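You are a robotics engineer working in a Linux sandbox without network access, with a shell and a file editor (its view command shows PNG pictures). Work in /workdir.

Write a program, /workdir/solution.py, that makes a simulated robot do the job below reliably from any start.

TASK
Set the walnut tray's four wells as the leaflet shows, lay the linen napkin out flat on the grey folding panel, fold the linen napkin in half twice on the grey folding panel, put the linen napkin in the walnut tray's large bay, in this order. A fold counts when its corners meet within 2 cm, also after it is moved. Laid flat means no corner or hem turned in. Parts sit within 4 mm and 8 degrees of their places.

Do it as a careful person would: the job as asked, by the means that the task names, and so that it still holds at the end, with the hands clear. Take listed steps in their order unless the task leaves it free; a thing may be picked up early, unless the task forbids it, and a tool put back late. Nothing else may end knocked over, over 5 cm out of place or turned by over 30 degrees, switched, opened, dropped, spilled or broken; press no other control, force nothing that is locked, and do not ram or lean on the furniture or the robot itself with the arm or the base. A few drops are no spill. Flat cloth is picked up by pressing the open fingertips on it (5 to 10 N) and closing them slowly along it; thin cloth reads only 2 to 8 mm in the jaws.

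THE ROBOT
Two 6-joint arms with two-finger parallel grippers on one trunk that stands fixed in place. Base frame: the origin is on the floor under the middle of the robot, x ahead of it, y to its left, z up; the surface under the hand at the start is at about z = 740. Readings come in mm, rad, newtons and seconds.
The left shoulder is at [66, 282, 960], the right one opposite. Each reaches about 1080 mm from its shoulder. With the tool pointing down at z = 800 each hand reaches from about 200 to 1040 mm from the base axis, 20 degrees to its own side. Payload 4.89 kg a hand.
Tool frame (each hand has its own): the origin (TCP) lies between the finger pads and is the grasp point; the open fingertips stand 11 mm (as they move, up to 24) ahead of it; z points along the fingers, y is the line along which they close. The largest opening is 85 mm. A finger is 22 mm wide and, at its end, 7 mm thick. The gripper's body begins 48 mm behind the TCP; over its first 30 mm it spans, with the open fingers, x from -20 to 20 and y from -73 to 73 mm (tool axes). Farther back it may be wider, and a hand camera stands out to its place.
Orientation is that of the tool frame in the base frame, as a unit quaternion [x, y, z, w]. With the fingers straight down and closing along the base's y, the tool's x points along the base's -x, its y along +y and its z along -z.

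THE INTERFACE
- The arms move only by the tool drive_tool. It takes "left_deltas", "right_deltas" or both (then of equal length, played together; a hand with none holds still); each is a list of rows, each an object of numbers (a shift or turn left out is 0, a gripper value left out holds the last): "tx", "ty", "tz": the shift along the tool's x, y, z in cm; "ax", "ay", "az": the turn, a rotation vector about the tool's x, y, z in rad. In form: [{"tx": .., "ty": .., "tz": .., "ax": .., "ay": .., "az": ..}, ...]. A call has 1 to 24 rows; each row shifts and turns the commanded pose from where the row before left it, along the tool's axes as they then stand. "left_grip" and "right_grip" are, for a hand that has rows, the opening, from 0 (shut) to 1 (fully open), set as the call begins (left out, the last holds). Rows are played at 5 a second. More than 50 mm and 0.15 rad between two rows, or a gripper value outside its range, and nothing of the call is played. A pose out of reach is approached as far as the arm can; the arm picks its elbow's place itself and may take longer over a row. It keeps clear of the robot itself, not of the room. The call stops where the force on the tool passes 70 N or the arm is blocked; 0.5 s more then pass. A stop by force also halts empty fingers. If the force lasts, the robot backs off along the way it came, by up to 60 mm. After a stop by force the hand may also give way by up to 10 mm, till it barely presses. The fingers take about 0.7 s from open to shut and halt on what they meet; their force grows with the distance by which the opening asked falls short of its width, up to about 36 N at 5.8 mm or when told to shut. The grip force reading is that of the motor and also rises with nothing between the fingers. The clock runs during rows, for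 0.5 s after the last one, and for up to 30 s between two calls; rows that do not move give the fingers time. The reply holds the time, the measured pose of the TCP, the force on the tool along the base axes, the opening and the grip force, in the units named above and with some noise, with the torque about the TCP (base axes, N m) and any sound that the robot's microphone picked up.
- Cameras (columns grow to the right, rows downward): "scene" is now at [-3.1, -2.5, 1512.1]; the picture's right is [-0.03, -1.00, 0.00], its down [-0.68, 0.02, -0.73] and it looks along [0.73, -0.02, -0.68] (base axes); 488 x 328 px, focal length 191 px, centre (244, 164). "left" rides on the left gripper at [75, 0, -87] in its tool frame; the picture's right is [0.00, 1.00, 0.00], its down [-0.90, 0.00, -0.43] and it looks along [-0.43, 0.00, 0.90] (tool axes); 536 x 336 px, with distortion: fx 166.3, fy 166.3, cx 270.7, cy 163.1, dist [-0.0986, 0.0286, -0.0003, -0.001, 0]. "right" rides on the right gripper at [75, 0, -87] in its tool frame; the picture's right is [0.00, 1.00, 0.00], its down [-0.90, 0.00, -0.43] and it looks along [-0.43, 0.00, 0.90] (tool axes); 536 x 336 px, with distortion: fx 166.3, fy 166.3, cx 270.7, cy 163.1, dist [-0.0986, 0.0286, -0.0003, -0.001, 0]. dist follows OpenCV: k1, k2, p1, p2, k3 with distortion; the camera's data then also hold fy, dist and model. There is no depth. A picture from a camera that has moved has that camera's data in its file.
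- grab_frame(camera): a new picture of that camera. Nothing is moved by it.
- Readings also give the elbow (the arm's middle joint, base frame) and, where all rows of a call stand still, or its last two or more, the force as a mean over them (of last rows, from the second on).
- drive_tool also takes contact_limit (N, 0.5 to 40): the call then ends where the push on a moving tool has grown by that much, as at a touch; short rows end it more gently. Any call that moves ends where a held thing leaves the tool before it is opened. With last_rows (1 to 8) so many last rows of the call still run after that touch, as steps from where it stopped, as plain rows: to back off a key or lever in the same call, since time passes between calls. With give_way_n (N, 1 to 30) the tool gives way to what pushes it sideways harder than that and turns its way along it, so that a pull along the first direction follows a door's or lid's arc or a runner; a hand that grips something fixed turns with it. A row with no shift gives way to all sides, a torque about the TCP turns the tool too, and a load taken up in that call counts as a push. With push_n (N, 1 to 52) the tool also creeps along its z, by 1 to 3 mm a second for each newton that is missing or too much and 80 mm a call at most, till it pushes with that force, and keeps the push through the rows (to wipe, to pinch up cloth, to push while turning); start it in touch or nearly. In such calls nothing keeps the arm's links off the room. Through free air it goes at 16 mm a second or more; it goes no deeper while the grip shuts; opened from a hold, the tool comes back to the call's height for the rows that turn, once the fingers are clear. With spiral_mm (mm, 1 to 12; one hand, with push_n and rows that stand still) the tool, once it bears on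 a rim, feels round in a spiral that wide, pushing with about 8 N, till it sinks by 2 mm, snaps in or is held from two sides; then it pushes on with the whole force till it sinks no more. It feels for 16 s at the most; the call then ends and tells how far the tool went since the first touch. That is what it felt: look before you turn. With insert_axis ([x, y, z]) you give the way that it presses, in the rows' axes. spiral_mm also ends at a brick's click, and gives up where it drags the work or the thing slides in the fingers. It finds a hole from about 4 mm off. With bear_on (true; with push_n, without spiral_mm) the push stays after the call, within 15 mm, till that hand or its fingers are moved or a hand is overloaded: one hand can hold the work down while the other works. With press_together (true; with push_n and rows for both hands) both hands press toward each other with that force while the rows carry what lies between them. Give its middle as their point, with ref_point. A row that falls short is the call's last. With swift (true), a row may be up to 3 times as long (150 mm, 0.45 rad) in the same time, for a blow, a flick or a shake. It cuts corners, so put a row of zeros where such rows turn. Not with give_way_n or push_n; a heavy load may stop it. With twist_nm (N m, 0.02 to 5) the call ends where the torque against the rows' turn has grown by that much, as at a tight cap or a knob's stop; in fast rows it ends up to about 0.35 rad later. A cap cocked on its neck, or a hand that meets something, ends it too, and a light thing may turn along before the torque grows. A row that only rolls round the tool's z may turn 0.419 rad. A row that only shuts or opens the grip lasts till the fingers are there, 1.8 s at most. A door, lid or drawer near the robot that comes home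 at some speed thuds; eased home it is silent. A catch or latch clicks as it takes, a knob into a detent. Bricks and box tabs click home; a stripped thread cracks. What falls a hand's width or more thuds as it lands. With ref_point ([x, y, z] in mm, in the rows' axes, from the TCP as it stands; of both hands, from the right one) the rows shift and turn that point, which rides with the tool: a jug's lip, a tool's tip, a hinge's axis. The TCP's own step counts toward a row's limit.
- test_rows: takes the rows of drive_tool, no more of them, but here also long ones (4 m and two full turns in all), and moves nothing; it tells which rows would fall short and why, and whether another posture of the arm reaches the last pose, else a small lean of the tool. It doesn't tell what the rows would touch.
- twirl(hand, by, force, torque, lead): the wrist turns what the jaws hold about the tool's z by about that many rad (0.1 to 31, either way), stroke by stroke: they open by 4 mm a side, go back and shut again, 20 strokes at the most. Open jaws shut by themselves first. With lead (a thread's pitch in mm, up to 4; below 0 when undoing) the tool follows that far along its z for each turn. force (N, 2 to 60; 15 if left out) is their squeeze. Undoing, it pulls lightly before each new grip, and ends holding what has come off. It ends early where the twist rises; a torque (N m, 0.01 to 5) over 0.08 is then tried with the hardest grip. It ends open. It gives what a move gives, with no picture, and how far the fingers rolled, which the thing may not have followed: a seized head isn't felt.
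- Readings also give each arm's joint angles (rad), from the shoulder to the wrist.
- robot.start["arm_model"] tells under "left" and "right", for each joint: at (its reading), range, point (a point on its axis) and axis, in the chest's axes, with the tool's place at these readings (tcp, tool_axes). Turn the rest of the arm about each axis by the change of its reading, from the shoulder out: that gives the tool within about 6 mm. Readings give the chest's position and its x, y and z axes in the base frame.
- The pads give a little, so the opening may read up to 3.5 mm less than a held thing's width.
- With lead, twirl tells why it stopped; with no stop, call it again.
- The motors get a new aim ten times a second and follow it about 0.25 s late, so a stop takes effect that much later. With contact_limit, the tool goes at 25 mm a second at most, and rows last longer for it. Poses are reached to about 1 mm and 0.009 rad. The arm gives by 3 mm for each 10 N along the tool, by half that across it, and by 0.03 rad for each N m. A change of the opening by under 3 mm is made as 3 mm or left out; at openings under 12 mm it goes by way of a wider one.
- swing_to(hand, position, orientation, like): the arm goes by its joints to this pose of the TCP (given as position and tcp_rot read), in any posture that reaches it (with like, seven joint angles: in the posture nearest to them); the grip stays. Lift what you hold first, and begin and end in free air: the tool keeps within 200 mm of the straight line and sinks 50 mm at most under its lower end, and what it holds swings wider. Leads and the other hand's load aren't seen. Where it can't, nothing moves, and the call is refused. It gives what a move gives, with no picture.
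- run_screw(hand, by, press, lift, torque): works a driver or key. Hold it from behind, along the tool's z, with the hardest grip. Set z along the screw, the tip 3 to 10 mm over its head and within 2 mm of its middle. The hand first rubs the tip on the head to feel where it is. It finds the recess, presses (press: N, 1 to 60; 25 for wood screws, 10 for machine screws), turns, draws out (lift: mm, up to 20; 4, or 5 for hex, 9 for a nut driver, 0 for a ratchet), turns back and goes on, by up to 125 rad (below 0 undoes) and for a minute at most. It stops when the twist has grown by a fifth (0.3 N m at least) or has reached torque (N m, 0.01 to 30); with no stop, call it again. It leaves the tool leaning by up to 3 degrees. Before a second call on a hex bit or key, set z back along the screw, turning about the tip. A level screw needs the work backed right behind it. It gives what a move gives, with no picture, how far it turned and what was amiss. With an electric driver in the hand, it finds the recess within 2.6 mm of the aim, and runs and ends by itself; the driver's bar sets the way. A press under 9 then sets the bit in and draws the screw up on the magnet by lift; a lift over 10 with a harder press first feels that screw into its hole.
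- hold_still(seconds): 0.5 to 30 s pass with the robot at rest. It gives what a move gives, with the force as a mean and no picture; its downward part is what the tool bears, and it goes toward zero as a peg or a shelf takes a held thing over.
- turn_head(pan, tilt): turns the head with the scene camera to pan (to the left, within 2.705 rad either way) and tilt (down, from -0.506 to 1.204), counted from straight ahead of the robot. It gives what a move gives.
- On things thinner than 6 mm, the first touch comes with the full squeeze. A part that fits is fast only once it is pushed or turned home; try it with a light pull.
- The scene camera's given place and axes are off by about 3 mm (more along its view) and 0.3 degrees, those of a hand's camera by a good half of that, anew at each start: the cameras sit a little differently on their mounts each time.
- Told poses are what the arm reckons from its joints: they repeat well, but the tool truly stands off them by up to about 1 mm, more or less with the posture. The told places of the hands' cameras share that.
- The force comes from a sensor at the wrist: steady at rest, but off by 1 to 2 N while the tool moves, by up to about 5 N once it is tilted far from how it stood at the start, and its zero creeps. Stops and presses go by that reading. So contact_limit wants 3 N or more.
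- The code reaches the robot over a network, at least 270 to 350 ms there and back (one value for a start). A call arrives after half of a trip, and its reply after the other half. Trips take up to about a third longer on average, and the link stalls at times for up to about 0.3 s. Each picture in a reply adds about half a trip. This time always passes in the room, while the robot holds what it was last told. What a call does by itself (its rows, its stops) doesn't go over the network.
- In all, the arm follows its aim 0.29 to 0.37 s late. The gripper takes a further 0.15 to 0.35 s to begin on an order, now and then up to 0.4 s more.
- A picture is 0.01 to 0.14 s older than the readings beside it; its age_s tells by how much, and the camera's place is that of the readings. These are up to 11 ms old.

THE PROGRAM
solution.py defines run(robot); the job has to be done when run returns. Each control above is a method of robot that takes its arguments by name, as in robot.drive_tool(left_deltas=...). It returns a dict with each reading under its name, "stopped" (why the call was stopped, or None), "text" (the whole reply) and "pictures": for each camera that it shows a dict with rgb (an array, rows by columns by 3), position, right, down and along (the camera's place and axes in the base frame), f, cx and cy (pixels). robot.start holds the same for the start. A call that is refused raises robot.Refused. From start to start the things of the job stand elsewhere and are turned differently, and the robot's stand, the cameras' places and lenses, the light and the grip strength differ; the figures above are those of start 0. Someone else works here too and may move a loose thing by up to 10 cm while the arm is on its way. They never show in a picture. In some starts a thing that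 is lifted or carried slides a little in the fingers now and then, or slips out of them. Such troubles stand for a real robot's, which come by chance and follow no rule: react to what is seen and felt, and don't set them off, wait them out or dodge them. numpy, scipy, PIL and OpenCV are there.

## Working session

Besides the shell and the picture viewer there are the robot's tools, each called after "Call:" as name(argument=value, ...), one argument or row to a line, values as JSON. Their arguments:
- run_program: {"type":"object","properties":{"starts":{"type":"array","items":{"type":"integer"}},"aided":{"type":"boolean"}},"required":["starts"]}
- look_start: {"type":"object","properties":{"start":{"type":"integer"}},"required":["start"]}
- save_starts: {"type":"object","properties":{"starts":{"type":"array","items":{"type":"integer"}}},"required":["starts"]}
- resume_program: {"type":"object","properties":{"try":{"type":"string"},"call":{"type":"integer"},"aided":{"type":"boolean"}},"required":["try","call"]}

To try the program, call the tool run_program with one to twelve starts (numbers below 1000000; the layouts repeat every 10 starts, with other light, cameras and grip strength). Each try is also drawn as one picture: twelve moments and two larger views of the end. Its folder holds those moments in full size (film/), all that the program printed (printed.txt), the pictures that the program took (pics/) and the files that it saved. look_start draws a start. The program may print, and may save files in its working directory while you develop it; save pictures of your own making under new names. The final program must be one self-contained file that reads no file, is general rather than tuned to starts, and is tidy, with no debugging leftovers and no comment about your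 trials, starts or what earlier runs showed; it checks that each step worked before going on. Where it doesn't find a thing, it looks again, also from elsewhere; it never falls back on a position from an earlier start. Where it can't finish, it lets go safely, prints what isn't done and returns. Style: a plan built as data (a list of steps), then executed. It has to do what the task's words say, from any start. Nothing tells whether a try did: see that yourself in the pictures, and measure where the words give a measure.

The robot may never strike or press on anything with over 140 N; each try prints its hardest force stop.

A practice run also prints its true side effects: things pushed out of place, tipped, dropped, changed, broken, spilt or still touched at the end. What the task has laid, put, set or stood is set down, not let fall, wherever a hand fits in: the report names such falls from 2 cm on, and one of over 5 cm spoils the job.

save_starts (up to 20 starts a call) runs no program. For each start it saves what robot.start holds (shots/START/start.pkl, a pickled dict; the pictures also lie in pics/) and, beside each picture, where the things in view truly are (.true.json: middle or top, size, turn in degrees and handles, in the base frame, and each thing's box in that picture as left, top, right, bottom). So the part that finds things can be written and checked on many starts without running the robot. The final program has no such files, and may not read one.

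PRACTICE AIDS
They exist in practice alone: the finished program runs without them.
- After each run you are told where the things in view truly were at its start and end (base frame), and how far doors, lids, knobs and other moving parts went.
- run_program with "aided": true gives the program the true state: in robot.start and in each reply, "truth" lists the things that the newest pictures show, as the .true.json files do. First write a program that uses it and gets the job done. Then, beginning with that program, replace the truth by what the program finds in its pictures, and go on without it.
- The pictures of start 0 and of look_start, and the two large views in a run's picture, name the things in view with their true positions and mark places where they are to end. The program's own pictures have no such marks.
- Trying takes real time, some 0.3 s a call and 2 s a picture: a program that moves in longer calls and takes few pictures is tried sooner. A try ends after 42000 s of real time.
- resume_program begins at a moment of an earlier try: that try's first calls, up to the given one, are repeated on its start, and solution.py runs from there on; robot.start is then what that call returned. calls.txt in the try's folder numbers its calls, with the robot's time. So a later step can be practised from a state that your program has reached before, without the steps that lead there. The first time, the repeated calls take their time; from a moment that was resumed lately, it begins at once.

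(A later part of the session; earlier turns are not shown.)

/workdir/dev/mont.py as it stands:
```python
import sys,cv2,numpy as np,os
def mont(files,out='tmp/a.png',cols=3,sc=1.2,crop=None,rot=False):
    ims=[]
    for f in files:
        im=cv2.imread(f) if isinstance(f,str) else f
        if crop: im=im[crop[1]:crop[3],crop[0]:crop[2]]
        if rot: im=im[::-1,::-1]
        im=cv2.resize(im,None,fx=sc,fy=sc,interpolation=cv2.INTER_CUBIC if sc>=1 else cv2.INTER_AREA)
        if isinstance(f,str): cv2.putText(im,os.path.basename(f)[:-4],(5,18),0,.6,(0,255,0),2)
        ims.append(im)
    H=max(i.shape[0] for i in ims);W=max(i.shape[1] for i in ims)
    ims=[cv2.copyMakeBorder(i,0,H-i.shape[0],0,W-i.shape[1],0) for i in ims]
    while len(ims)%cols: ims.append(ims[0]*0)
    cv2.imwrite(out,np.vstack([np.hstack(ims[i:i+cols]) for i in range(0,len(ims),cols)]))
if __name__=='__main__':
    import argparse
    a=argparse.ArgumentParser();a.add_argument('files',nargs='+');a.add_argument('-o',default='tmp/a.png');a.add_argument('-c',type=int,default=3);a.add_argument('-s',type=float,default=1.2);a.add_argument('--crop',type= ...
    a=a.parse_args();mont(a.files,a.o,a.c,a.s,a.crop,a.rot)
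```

Call:
run_program(
  starts=[200,210,220,230,204,214,224,234],
  aided=true,
)

```text
start 200: the program ran to its end; ended at 203 s after 105 calls; force stops 0; side effects: none; picture: runs/027_start200/film.png
truly, at the start (base frame, mm): walnut tray middle [814.0, -429.0, 748.0], turned 92.0 degrees; espresso tumbler middle [742.0, 311.0, 773.0], turned -92.0 degrees; mousse glass middle [641.0, 291.0, 771.0], turned -137.0 degrees; fluted cake middle [738.0, 148.0, 765.0], turned -48.0 degrees; pistachio macaron middle [805.0, 165.0, 756.0], turned -179.0 degrees; raspberry macaron middle [764.0, 431.0, 751.0], turned -95.0 degrees; linen napkin middle [1008.0, 349.0, 749.0], its own corners [[986.0, 214.0, 741.0], [872.0, 244.0, 742.0], [1000.0, 499.0, 777.0], [1082.0, 463.0, 741.0]], 45% lying open; grey folding panel top [830.0, -100.0, 740.0], turned 0.0 degrees; walnut tray's large bay top [776.0, -431.0, 747.0], turned 92.0 degrees; slate platter middle [730.0, 215.0, 742.0], turned -90.0 degrees
truly, at the end (base frame, mm): walnut tray middle [814.0, -429.0, 748.0], turned 92.0 degrees; espresso tumbler middle [742.0, 311.0, 773.0], turned -92.0 degrees; mousse glass middle [641.0, 291.0, 771.0], turned -137.0 degrees; fluted cake middle [738.0, 148.0, 765.0], turned -48.0 degrees; pistachio macaron middle [805.0, 165.0, 756.0], turned -179.0 degrees; raspberry macaron middle [764.0, 431.0, 751.0], turned -95.0 degrees; linen napkin middle [765.0, -444.0, 753.0], its own corners [[866.0, -405.0, 748.0], [777.0, -326.0, 754.0], [826.0, -355.0, 757.0], [827.0, -381.0, 755.0]], 29% lying open; grey folding panel top [830.0, -100.0, 740.0], turned 0.0 degrees; walnut tray's large bay top [776.0, -431.0, 747.0], turned 92.0 degrees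; slate platter middle [730.0, 215.0, 742.0], turned -90.0 degrees; leaflet middle [1143.0, -233.0, 873.0], turned -97.0 degrees

start 210: the program ran to its end; ended at 208 s after 105 calls; force stops 0; side effects: none; picture: runs/027_start210/film.png
truly, at the start (base frame, mm): walnut tray middle [814.0, -429.0, 748.0], turned 92.0 degrees; espresso tumbler middle [742.0, 311.0, 773.0], turned -92.0 degrees; mousse glass middle [641.0, 291.0, 771.0], turned -137.0 degrees; fluted cake middle [738.0, 148.0, 765.0], turned -48.0 degrees; pistachio macaron middle [805.0, 165.0, 756.0], turned -179.0 degrees; raspberry macaron middle [764.0, 431.0, 751.0], turned -95.0 degrees; linen napkin middle [1008.0, 349.0, 749.0], its own corners [[986.0, 214.0, 741.0], [872.0, 244.0, 742.0], [1000.0, 499.0, 777.0], [1082.0, 463.0, 741.0]], 45% lying open; grey folding panel top [830.0, -100.0, 740.0], turned 0.0 degrees; walnut tray's large bay top [776.0, -431.0, 747.0], turned 92.0 degrees; slate platter middle [730.0, 215.0, 742.0], turned -90.0 degrees
truly, at the end (base frame, mm): walnut tray middle [814.0, -429.0, 748.0], turned 92.0 degrees; espresso tumbler middle [742.0, 311.0, 773.0], turned -92.0 degrees; mousse glass middle [641.0, 291.0, 771.0], turned -137.0 degrees; fluted cake middle [738.0, 148.0, 765.0], turned -48.0 degrees; pistachio macaron middle [805.0, 165.0, 756.0], turned -179.0 degrees; raspberry macaron middle [764.0, 431.0, 751.0], turned -95.0 degrees; linen napkin middle [770.0, -460.0, 754.0], its own corners [[840.0, -401.0, 748.0], [820.0, -384.0, 748.0], [837.0, -373.0, 753.0], [839.0, -379.0, 753.0]], 24% lying open; grey folding panel top [830.0, -100.0, 740.0], turned 0.0 degrees; walnut tray's large bay top [776.0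, -431.0, 747.0], turned 92.0 degrees; slate platter middle [730.0, 215.0, 742.0], turned -90.0 degrees; leaflet middle [1143.0, -233.0, 873.0], turned -97.0 degrees

start 220: the program ran to its end; ended at 228 s after 120 calls; force stops 0; side effects: none; picture: runs/027_start220/film.png
truly, at the start (base frame, mm): walnut tray middle [814.0, -429.0, 748.0], turned 92.0 degrees; espresso tumbler middle [742.0, 311.0, 773.0], turned -92.0 degrees; mousse glass middle [641.0, 291.0, 771.0], turned -137.0 degrees; fluted cake middle [738.0, 148.0, 765.0], turned -48.0 degrees; pistachio macaron middle [805.0, 165.0, 756.0], turned -179.0 degrees; raspberry macaron middle [764.0, 431.0, 751.0], turned -95.0 degrees; linen napkin middle [1008.0, 349.0, 749.0], its own corners [[986.0, 214.0, 741.0], [872.0, 244.0, 742.0], [1000.0, 499.0, 777.0], [1082.0, 463.0, 741.0]], 45% lying open; grey folding panel top [830.0, -100.0, 740.0], turned 0.0 degrees; walnut tray's large bay top [776.0, -431.0, 747.0], turned 92.0 degrees; slate platter middle [730.0, 215.0, 742.0], turned -90.0 degrees
truly, at the end (base frame, mm): walnut tray middle [814.0, -429.0, 748.0], turned 92.0 degrees; espresso tumbler middle [742.0, 311.0, 773.0], turned -92.0 degrees; mousse glass middle [641.0, 291.0, 771.0], turned -137.0 degrees; fluted cake middle [738.0, 148.0, 765.0], turned -48.0 degrees; pistachio macaron middle [805.0, 165.0, 756.0], turned -179.0 degrees; raspberry macaron middle [764.0, 431.0, 751.0], turned -95.0 degrees; linen napkin middle [773.0, -451.0, 752.0], its own corners [[831.0, -378.0, 748.0], [839.0, -376.0, 747.0], [851.0, -366.0, 760.0], [847.0, -386.0, 755.0]], 26% lying open; grey folding panel top [830.0, -100.0, 740.0], turned 0.0 degrees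; walnut tray's large bay top [776.0, -431.0, 747.0], turned 92.0 degrees; slate platter middle [730.0, 215.0, 742.0], turned -90.0 degrees; leaflet middle [1143.0, -233.0, 873.0], turned -97.0 degrees

start 230: the program ran to its end; ended at 246 s after 127 calls; force stops 0; side effects: none; picture: runs/027_start230/film.png
truly, at the start (base frame, mm): walnut tray middle [814.0, -429.0, 748.0], turned 92.0 degrees; espresso tumbler middle [742.0, 311.0, 773.0], turned -92.0 degrees; mousse glass middle [641.0, 291.0, 771.0], turned -137.0 degrees; fluted cake middle [738.0, 148.0, 765.0], turned -48.0 degrees; pistachio macaron middle [805.0, 165.0, 756.0], turned -179.0 degrees; raspberry macaron middle [764.0, 431.0, 751.0], turned -95.0 degrees; linen napkin middle [1008.0, 349.0, 749.0], its own corners [[986.0, 214.0, 741.0], [872.0, 244.0, 742.0], [1000.0, 499.0, 777.0], [1082.0, 463.0, 741.0]], 45% lying open; grey folding panel top [830.0, -100.0, 740.0], turned 0.0 degrees; walnut tray's large bay top [776.0, -431.0, 747.0], turned 92.0 degrees; slate platter middle [730.0, 215.0, 742.0], turned -90.0 degrees
truly, at the end (base frame, mm): walnut tray middle [814.0, -429.0, 748.0], turned 92.0 degrees; espresso tumbler middle [742.0, 311.0, 773.0], turned -92.0 degrees; mousse glass middle [641.0, 291.0, 771.0], turned -137.0 degrees; fluted cake middle [738.0, 148.0, 765.0], turned -48.0 degrees; pistachio macaron middle [805.0, 165.0, 756.0], turned -179.0 degrees; raspberry macaron middle [764.0, 431.0, 751.0], turned -95.0 degrees; linen napkin middle [768.0, -467.0, 755.0], its own corners [[859.0, -416.0, 748.0], [833.0, -390.0, 748.0], [820.0, -374.0, 758.0], [823.0, -389.0, 758.0]], 26% lying open; grey folding panel top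 [830.0, -100.0, 740.0], turned 0.0 degrees; walnut tray's large bay top [776.0, -431.0, 747.0], turned 92.0 degrees; slate platter middle [730.0, 215.0, 742.0], turned -90.0 degrees; leaflet middle [1143.0, -233.0, 873.0], turned -97.0 degrees

start 204: the program ran to its end; ended at 199 s after 104 calls; force stops 0; side effects: none; picture: runs/027_start204/film.png
truly, at the start (base frame, mm): walnut tray middle [831.0, -428.0, 748.0], turned 103.0 degrees; espresso tumbler middle [789.0, 310.0, 773.0], turned 23.0 degrees; mousse glass middle [645.0, 137.0, 771.0], turned 39.0 degrees; fluted cake middle [797.0, 220.0, 765.0], turned 148.0 degrees; pistachio macaron middle [643.0, 223.0, 756.0], turned 111.0 degrees; raspberry macaron middle [724.0, 409.0, 751.0], turned 125.0 degrees; linen napkin middle [983.0, 324.0, 749.0], its own corners [[999.0, 182.0, 741.0], [868.0, 201.0, 742.0], [905.0, 474.0, 741.0], [1053.0, 450.0, 741.0]], 48% lying open; grey folding panel top [830.0, -100.0, 740.0], turned 0.0 degrees; walnut tray's large bay top [794.0, -437.0, 747.0], turned 103.0 degrees; slate platter middle [716.0, 220.0, 742.0], turned -95.0 degrees
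truly, at the end (base frame, mm): walnut tray middle [831.0, -428.0, 748.0], turned 103.0 degrees; espresso tumbler middle [789.0, 310.0, 773.0], turned 23.0 degrees; mousse glass middle [645.0, 137.0, 771.0], turned 39.0 degrees; fluted cake middle [797.0, 220.0, 765.0], turned 148.0 degrees; pistachio macaron middle [643.0, 223.0, 756.0], turned 111.0 degrees; raspberry macaron middle [724.0, 409.0, 751.0], turned 125.0 degrees; linen napkin middle [790.0, -442.0, 752.0], its own corners [[868.0, -364.0, 748.0], [822.0, -350.0, 748.0], [837.0, -349.0, 759.0], [824.0, -357.0, 753.0]], 26% lying open; grey folding panel top [830.0, -100.0, 740.0], turned 0.0 degrees; walnut tray's large bay top [794.0, -437.0, 747.0], turned 103.0 degrees; slate platter middle [716.0, 220.0, 742.0], turned -95.0 degrees; leaflet middle [1145.0, -243.0, 873.0], turned -85.0 degrees

start 214: the program ran to its end; ended at 203 s after 104 calls; force stops 0; side effects: none; picture: runs/027_start214/film.png
truly, at the start (base frame, mm): walnut tray middle [831.0, -428.0, 748.0], turned 103.0 degrees; espresso tumbler middle [789.0, 310.0, 773.0], turned 23.0 degrees; mousse glass middle [645.0, 137.0, 771.0], turned 39.0 degrees; fluted cake middle [797.0, 220.0, 765.0], turned 148.0 degrees; pistachio macaron middle [643.0, 223.0, 756.0], turned 111.0 degrees; raspberry macaron middle [724.0, 409.0, 751.0], turned 125.0 degrees; linen napkin middle [983.0, 324.0, 749.0], its own corners [[999.0, 182.0, 741.0], [868.0, 201.0, 742.0], [905.0, 474.0, 741.0], [1053.0, 450.0, 741.0]], 48% lying open; grey folding panel top [830.0, -100.0, 740.0], turned 0.0 degrees; walnut tray's large bay top [794.0, -437.0, 747.0], turned 103.0 degrees; slate platter middle [716.0,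 220.0, 742.0], turned -95.0 degrees
truly, at the end (base frame, mm): walnut tray middle [831.0, -428.0, 748.0], turned 103.0 degrees; espresso tumbler middle [789.0, 310.0, 773.0], turned 23.0 degrees; mousse glass middle [645.0, 137.0, 771.0], turned 39.0 degrees; fluted cake middle [797.0, 220.0, 765.0], turned 148.0 degrees; pistachio macaron middle [643.0, 223.0, 756.0], turned 111.0 degrees; raspberry macaron middle [724.0, 409.0, 751.0], turned 125.0 degrees; linen napkin middle [793.0, -467.0, 755.0], its own corners [[837.0, -369.0, 748.0], [830.0, -377.0, 749.0], [832.0, -373.0, 758.0], [847.0, -388.0, 756.0]], 23% lying open; grey folding panel top [830.0, -100.0, 740.0], turned 0.0 degrees; walnut tray's large bay top [794.0, -437.0, 747.0], turned 103.0 degrees; slate platter middle [716.0, 220.0, 742.0], turned -95.0 degrees; leaflet middle [1145.0, -243.0, 873.0], turned -85.0 degrees

start 224: the program ran to its end; ended at 185 s after 80 calls; force stops 0; side effects: linen napkin is still touched; picture: runs/027_start224/film.png
truly, at the start (base frame, mm): walnut tray middle [831.0, -428.0, 748.0], turned 103.0 degrees; espresso tumbler middle [789.0, 310.0, 773.0], turned 23.0 degrees; mousse glass middle [645.0, 137.0, 771.0], turned 39.0 degrees; fluted cake middle [797.0, 220.0, 765.0], turned 148.0 degrees; pistachio macaron middle [643.0, 223.0, 756.0], turned 111.0 degrees; raspberry macaron middle [724.0, 409.0, 751.0], turned 125.0 degrees; linen napkin middle [983.0, 324.0, 749.0], its own corners [[999.0, 182.0, 741.0], [868.0, 201.0, 742.0], [905.0, 474.0, 741.0], [1053.0, 450.0, 741.0]], 48% lying open; grey folding panel top [830.0, -100.0, 740.0], turned 0.0 degrees; walnut tray's large bay top [794.0, -437.0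, 747.0], turned 103.0 degrees; slate platter middle [716.0, 220.0, 742.0], turned -95.0 degrees
truly, at the end (base frame, mm): walnut tray middle [831.0, -428.0, 748.0], turned 103.0 degrees; mousse glass middle [645.0, 137.0, 771.0], turned 39.0 degrees; fluted cake middle [797.0, 220.0, 765.0], turned 148.0 degrees; linen napkin middle [764.0, -82.0, 744.0], its own corners [[827.0, -232.0, 745.0], [835.0, -212.0, 749.0], [830.0, 65.0, 749.0], [839.0, 37.0, 747.0]], 42% lying open; grey folding panel top [830.0, -100.0, 740.0], turned 0.0 degrees; slate platter middle [716.0, 220.0, 742.0], turned -95.0 degrees; leaflet middle [1145.0, -243.0, 873.0], turned -85.0 degrees
Traceback (most recent call last):
  File "solution.py", line 1212, in run
    try: _run(robot)
         ~~~~^^^^^^^
  File "solution.py", line 1199, in run
    fold2(rig,Q,[52,66][V%2],[15,23][L],slow); Q=topview(rig,'c4',(760,y-25),130,1000)
    ~~~~~^^^^^^^^^^^^^^^^^^^^^^^^^^^^^^^^^^^^
  File "solution.py", line 1178, in fold2
    if not pinch(rig,P,op,F,slow,1): raise Trouble('pinch')
                                     ^^^^^^^^^^^^^^^^^^^^^^
<run_path>.Trouble: pinch

start 234: the program ran to its end; ended at 207 s after 85 calls; force stops 0; side effects: linen napkin is still touched; picture: runs/027_start234/film.png
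truly, at the start (base frame, mm): walnut tray middle [831.0, -428.0, 748.0], turned 103.0 degrees; espresso tumbler middle [789.0, 310.0, 773.0], turned 23.0 degrees; mousse glass middle [645.0, 137.0, 771.0], turned 39.0 degrees; fluted cake middle [797.0, 220.0, 765.0], turned 148.0 degrees; pistachio macaron middle [643.0, 223.0, 756.0], turned 111.0 degrees; raspberry macaron middle [724.0, 409.0, 751.0], turned 125.0 degrees; linen napkin middle [983.0, 324.0, 749.0], its own corners [[999.0, 182.0, 741.0], [868.0, 201.0, 742.0], [905.0, 474.0, 741.0], [1053.0, 450.0, 741.0]], 48% lying open; grey folding panel top [830.0, -100.0, 740.0], turned 0.0 degrees; walnut tray's large bay top [794.0, -437.0, 747.0], turned 103.0 degrees; slate platter middle [716.0, 220.0, 742.0], turned -95.0 degrees
truly, at the end (base frame, mm): walnut tray middle [831.0, -428.0, 748.0], turned 103.0 degrees; mousse glass middle [645.0, 137.0, 771.0], turned 39.0 degrees; fluted cake middle [797.0, 220.0, 765.0], turned 148.0 degrees; linen napkin middle [759.0, -90.0, 744.0], its own corners [[825.0, -225.0, 752.0], [822.0, -217.0, 748.0], [835.0, 37.0, 748.0], [836.0, 25.0, 748.0]], 40% lying open; grey folding panel top [830.0, -100.0, 740.0], turned 0.0 degrees; slate platter middle [716.0, 220.0, 742.0], turned -95.0 degrees; leaflet middle [1145.0, -243.0, 873.0], turned -85.0 degrees
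Traceback (most recent call last):
  File "solution.py", line 1212, in run
    try: _run(robot)
         ~~~~^^^^^^^
  File "solution.py", line 1199, in run
    fold2(rig,Q,[52,66][V%2],[15,23][L],slow); Q=topview(rig,'c4',(760,y-25),130,1000)
    ~~~~~^^^^^^^^^^^^^^^^^^^^^^^^^^^^^^^^^^^^
  File "solution.py", line 1178, in fold2
    if not pinch(rig,P,op,F,slow,1): raise Trouble('pinch')
                                     ^^^^^^^^^^^^^^^^^^^^^^
<run_path>.Trouble: pinch
```

```bash
cd /workdir && for s in 200 210 220 230 204 214 224 234; do echo == $s; grep -v 'pic#\|pinch ->\|quad' runs/027_start$s/log.txt | sed -n '/ a3 /,$p' | cut -c1-135; done
python3 dev/mont.py $(for t in b4 c4 d4; do for s in 200 210 220 230 204 214 224 234; do f=runs/027_start$s/v_${t}_top.png; [ -f $f ] && echo $f || echo runs/027_start$s/v_a3_top.png; done; done) -c 8 -s 0.6
```

```text
== 200
80 a3 [[938,-242,744],[637,-233,744],[634,75,741],[936,65,741]] 0.96 754.0 d [301, 308, 302, 307, 439, 422]
94 pinch 44 7 0 (2.1 2.1) dz (-1.2 -0.8) (2.8 5.9) drawn [[-21,-1],[20,-2],[15,6],[-22,3]] 760.0
103 hang [[942,-240,763],[936,-239,769],[959,73,760],[950,67,768]] 0.11 908.0 d [9, 313, 13, 307, 313, 306]
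103 2.1 2.1
122 b4 [[829,-240,755],[823,-244,750],[845,65,754],[830,64,743]] 0.48 765.0 d [9, 310, 19, 304, 305, 308]
138 pinch 52 15 0 (4.5 8.4) dz (-2.6 -1.9) (0.7 2.3) drawn [[5,23],[6,22],[3,-24],[-1,-22]] 764.0
143 hang [[834,-100,766],[750,-138,748],[818,-61,741],[818,-69,758]] 0.10 912.0 d [94, 103, 19, 36, 49, 97]
143 4.5 8.4
163 c4 [[836,-71,741],[727,-78,742],[815,-32,748],[810,-43,751]] 0.28 773.0 d [109, 99, 12, 39, 45, 91]
177 pinch 44 20 0 (8.4) dz (-4.4) (-1.9) drawn [[1,-5],[1,-5],[5,-12],[5,-15]] 782.0
182 hang [[842,-118,803],[753,-168,745],[809,-115,760],[809,-108,788]] 0.08 935.0 d [117, 79, 29, 38, 54, 93]
182 2.4
202 d4 [[866,-405,748],[777,-326,754],[826,-355,757],[827,-381,755]] 0.29 781.0 d [119, 57, 26, 46, 65, 74]
== 210
84 a3 [[937,-242,744],[633,-232,743],[635,77,741],[936,66,741]] 0.96 752.0 d [304, 309, 301, 308, 439, 425]
102 pinch 56 7 0 (2.4 3.1) dz (-3.4 -3.4) (0.9 1.3) drawn [[-26,-4],[30,-6],[23,0],[-25,-1]] 765.0
111 hang [[933,-244,766],[927,-233,773],[938,76,769],[938,62,767]] 0.10 918.0 d [14, 309, 14, 306, 320, 295]
111 2.4 2.4
130 b4 [[822,-245,749],[817,-241,746],[822,72,752],[825,62,752]] 0.48 767.0 d [7, 313, 10, 307, 317, 303]
144 pinch 66 15 0 (5.6 9.4) dz (-6.6 -1.2) (0.7 2.1) drawn [[-1,22],[0,21],[-11,-17],[-9,-18]] 774.0
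147    STOP stopped in row 1 (left hand): the arm was blocked (hand on the other arm); the commanded p
147 hang [[823,-222,750],[819,-220,746],[803,55,751],[809,46,751]] 0.40 772.0 d [6, 276, 11, 268, 278, 266]
147 2.8 9.4
168 c4 [[815,-68,741],[786,-53,740],[799,-38,746],[800,-43,747]] 0.26 777.0 d [33, 21, 5, 30, 34, 19]
183 pinch 56 20 0 (8.4) dz (-7.7) (-1.9) drawn [[3,-18],[4,-18],[4,-19],[4,-20]] 770.0
188 hang [[818,-147,803],[795,-127,795],[810,-115,787],[814,-117,798]] 0.08 938.0 d [32, 21, 12, 31, 37, 22]
188 3.5
206 d4 [[840,-401,748],[820,-384,748],[837,-373,753],[839,-379,753]] 0.24 782.0 d [26, 21, 6, 23, 29, 20]
== 220
81 a3 [[937,-244,744],[633,-235,743],[635,74,741],[936,63,741]] 0.96 752.0 d [304, 309, 301, 307, 439, 425]
108 pinch 44 7 6 (2.0 6.6) dz (-1.6 -1.2) (0.8 2.5) drawn [[-17,2],[14,0],[14,7],[-23,3]] 766.0
116 hang [[942,-239,762],[933,-228,741],[941,84,763],[953,67,771]] 0.10 912.0 d [25, 313, 22, 306, 323, 297]
116 2.0 1.6
134 b4 [[828,-241,745],[845,-229,753],[830,82,755],[824,67,742]] 0.52 757.0 d [22, 311, 21, 308, 323, 297]
158 pinch 52 15 6 (2.3 8.6) dz (-3.3 -2.4) (0.6 1.7) drawn [[0,23],[-3,19],[2,-17],[5,-19]] 760.0
166 hang [[800,46,755],[805,43,754],[828,65,752],[825,66,774]] 0.07 916.0 d [6, 32, 22, 37, 34, 36]
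166 2.3 8.6
182 c4 [[808,-39,741],[806,-45,741],[838,-23,751],[836,-41,747]] 0.26 767.0 d [6, 40, 19, 29, 35, 31]
204 pinch 44 20 6 (3.5) dz (-4.9) (-2.1) drawn [[3,-15],[3,-15],[3,-15],[3,-16]] 768.0
209 hang [[825,-118,787],[820,-116,797],[829,-87,775],[828,-91,796]] 0.07 933.0 d [11, 37, 21, 29, 33, 26]
209 3.5
226 d4 [[831,-378,748],[839,-376,747],[851,-366,760],[847,-386,755]] 0.26 771.0 d [8, 20, 21, 19, 26, 15]
== 230
80 a3 [[936,-243,744],[636,-235,744],[633,76,741],[935,65,741]] 0.97 754.0 d [300, 311, 302, 308, 440, 424]
111 pinch 56 7 6 (1.9 4.3) dz (-3.4 -2.9) (1.1 1.8) drawn [[-24,-3],[20,-4],[22,1],[-26,1]] 767.0
120 hang [[940,-244,764],[936,-236,768],[939,78,768],[940,64,767]] 0.11 919.0 d [10, 314, 14, 308, 322, 300]
120 1.9 2.5
138 b4 [[827,-242,752],[822,-238,747],[823,77,750],[827,64,750]] 0.49 761.0 d [8, 315, 14, 306, 319, 302]
170 pinch 66 15 6 (6.5 2.8) dz (-5.9 -5.3) (0.9 2.0) drawn [[19,40],[7,27],[1,-25],[1,-26]] 769.0
177 hang [[862,31,790],[823,37,761],[815,56,747],[822,53,767]] 0.09 920.0 d [49, 25, 21, 51, 68, 17]
177 3.1 2.8
195 c4 [[864,-103,741],[825,-67,741],[812,-39,746],[820,-55,746]] 0.28 772.0 d [53, 31, 18, 65, 83, 14]
222 pinch 56 20 6 (5.9) dz (-6.7) (-1.2) drawn [[-1,-11],[-1,-15],[1,-20],[1,-22]] 782.0
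227 hang [[844,-137,810],[827,-137,803],[814,-122,786],[816,-123,802]] 0.09 950.0 d [18, 26, 16, 32, 41, 18]
227 4.0
245 d4 [[859,-416,748],[833,-390,748],[820,-374,758],[823,-389,758]] 0.26 778.0 d [37, 23, 15, 46, 58, 14]
== 204
78 a3 [[937,-242,747],[637,-234,743],[634,75,741],[934,65,741]] 0.96 753.0 d [300, 309, 300, 307, 439, 421]
95 pinch 44 13 0 (2.4 6.0) dz (-1.0 -1.9) (1.4 1.8) drawn [[-18,-4],[27,-5],[11,0],[-13,0]] 760.0
103 hang [[948,-248,765],[916,-241,785],[941,69,756],[941,57,754]] 0.10 907.0 d [38, 312, 12, 305, 317, 301]
103 2.4 1.9
121 b4 [[827,-251,742],[777,-243,753],[835,59,750],[836,55,751]] 0.49 763.0 d [52, 308, 4, 306, 310, 304]
138 pinch 52 23 0 (2.9 8.4) dz (-4.0 -3.1) (0.9 1.0) drawn [[10,24],[10,22],[-3,-19],[-3,-18]] 768.0
145 hang [[860,27,769],[806,21,755],[826,58,753],[831,49,769]] 0.08 920.0 d [56, 42, 19, 36, 49, 40]
145 2.9 2.9
163 c4 [[853,-78,741],[790,-63,741],[820,-47,744],[833,-58,741]] 0.28 770.0 d [65, 34, 17, 28, 45, 43]
175 pinch 44 20 0 (2.4) dz (-5.4) (-2.8) drawn [[6,-18],[5,-15],[5,-15],[6,-18]] 772.0
180 hang [[821,-174,776],[791,-139,772],[818,-125,765],[800,-128,774]] 0.10 933.0 d [46, 31, 20, 51, 50, 14]
180 2.4
198 d4 [[868,-364,748],[822,-350,748],[837,-349,759],[824,-357,753]] 0.26 782.0 d [48, 19, 16, 45, 36, 9]
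== 214
81 a3 [[936,-242,747],[636,-234,742],[633,76,741],[935,64,741]] 0.96 753.0 d [300, 310, 302, 306, 439, 422]
98 pinch 56 13 0 (2.0 2.7) dz (-4.1 -3.1) (0.3 1.7) drawn [[-24,-3],[22,-4],[23,1],[-26,2]] 766.0
106 hang [[938,-244,761],[937,-236,762],[942,79,766],[942,63,765]] 0.10 916.0 d [8, 315, 16, 307, 323, 299]
106 2.0 2.7
124 b4 [[824,-244,752],[821,-238,748],[824,76,751],[826,62,750]] 0.49 761.0 d [8, 314, 14, 306, 320, 300]
140 pinch 66 23 0 (4.7 2.3) dz (-6.7 -5.7) (0.2 2.0) drawn [[7,29],[6,29],[2,-28],[2,-28]] 768.0
148 hang [[833,39,758],[827,44,758],[797,46,740],[816,57,764]] 0.09 915.0 d [8, 35, 33, 25, 41, 18]
148 2.3 2.3
165 c4 [[833,-63,741],[821,-54,741],[799,-27,747],[818,-52,744]] 0.27 765.0 d [15, 35, 32, 19, 50, 5]
179 pinch 56 20 0 (3.1) dz (-8.1) (-1.5) drawn [[-1,-16],[-1,-17],[8,-30],[6,-32]] 777.0
184 hang [[820,-137,783],[810,-130,788],[810,-106,789],[827,-112,816]] 0.08 940.0 d [13, 24, 32, 42, 33, 37]
184 2.7
202 d4 [[837,-369,748],[830,-377,749],[832,-373,758],[847,-388,756]] 0.23 780.0 d [11, 10, 21, 23, 12, 21]
== 224
77 a3 [[937,-244,747],[641,-231,741],[628,71,741],[934,63,741]] 0.95 752.0 d [296, 302, 306, 307, 441, 415]
105 pinch 44 13 6 (1.9 4.8) dz (-0.9 -1.4) (1.5 1.0) drawn [[-19,0],[12,-6],[22,8],[-22,3]] 757.0
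114 hang [[938,-252,765],[937,-232,760],[959,80,764],[954,55,759]] 0.12 910.0 d [21, 313, 26, 307, 333, 288]
114 1.9 1.9
133 b4 [[824,-247,747],[829,-229,752],[820,85,749],[828,60,748]] 0.48 771.0 d [19, 314, 26, 307, 332, 289]
185 pinch 52 23 6 (87.7 87.7) dz (-1.3 4.2) (-34.3 -36.7) drawn [[3,15],[6,17],[10,-20],[11,-23]] 769.0
== 234
81 a3 [[935,-247,747],[638,-233,741],[630,71,741],[934,60,741]] 0.95 752.0 d [297, 304, 304, 307, 441, 416]
108 pinch 56 13 6 (2.0 2.4) dz (-2.5 -3.3) (2.0 1.3) drawn [[-25,-2],[21,-7],[25,3],[-26,2]] 769.0
117 hang [[946,-248,761],[940,-239,766],[942,74,764],[942,59,764]] 0.09 914.0 d [12, 313, 15, 307, 322, 298]
117 2.0 2.4
135 b4 [[825,-248,751],[822,-239,747],[827,69,749],[829,57,750]] 0.49 760.0 d [10, 308, 12, 305, 317, 296]
206 pinch 66 23 6 (88.1 87.6) dz (-12.9 -6.2) (-34.4 -33.5) drawn [[0,23],[0,22],[8,-32],[7,-32]] 771.0
```

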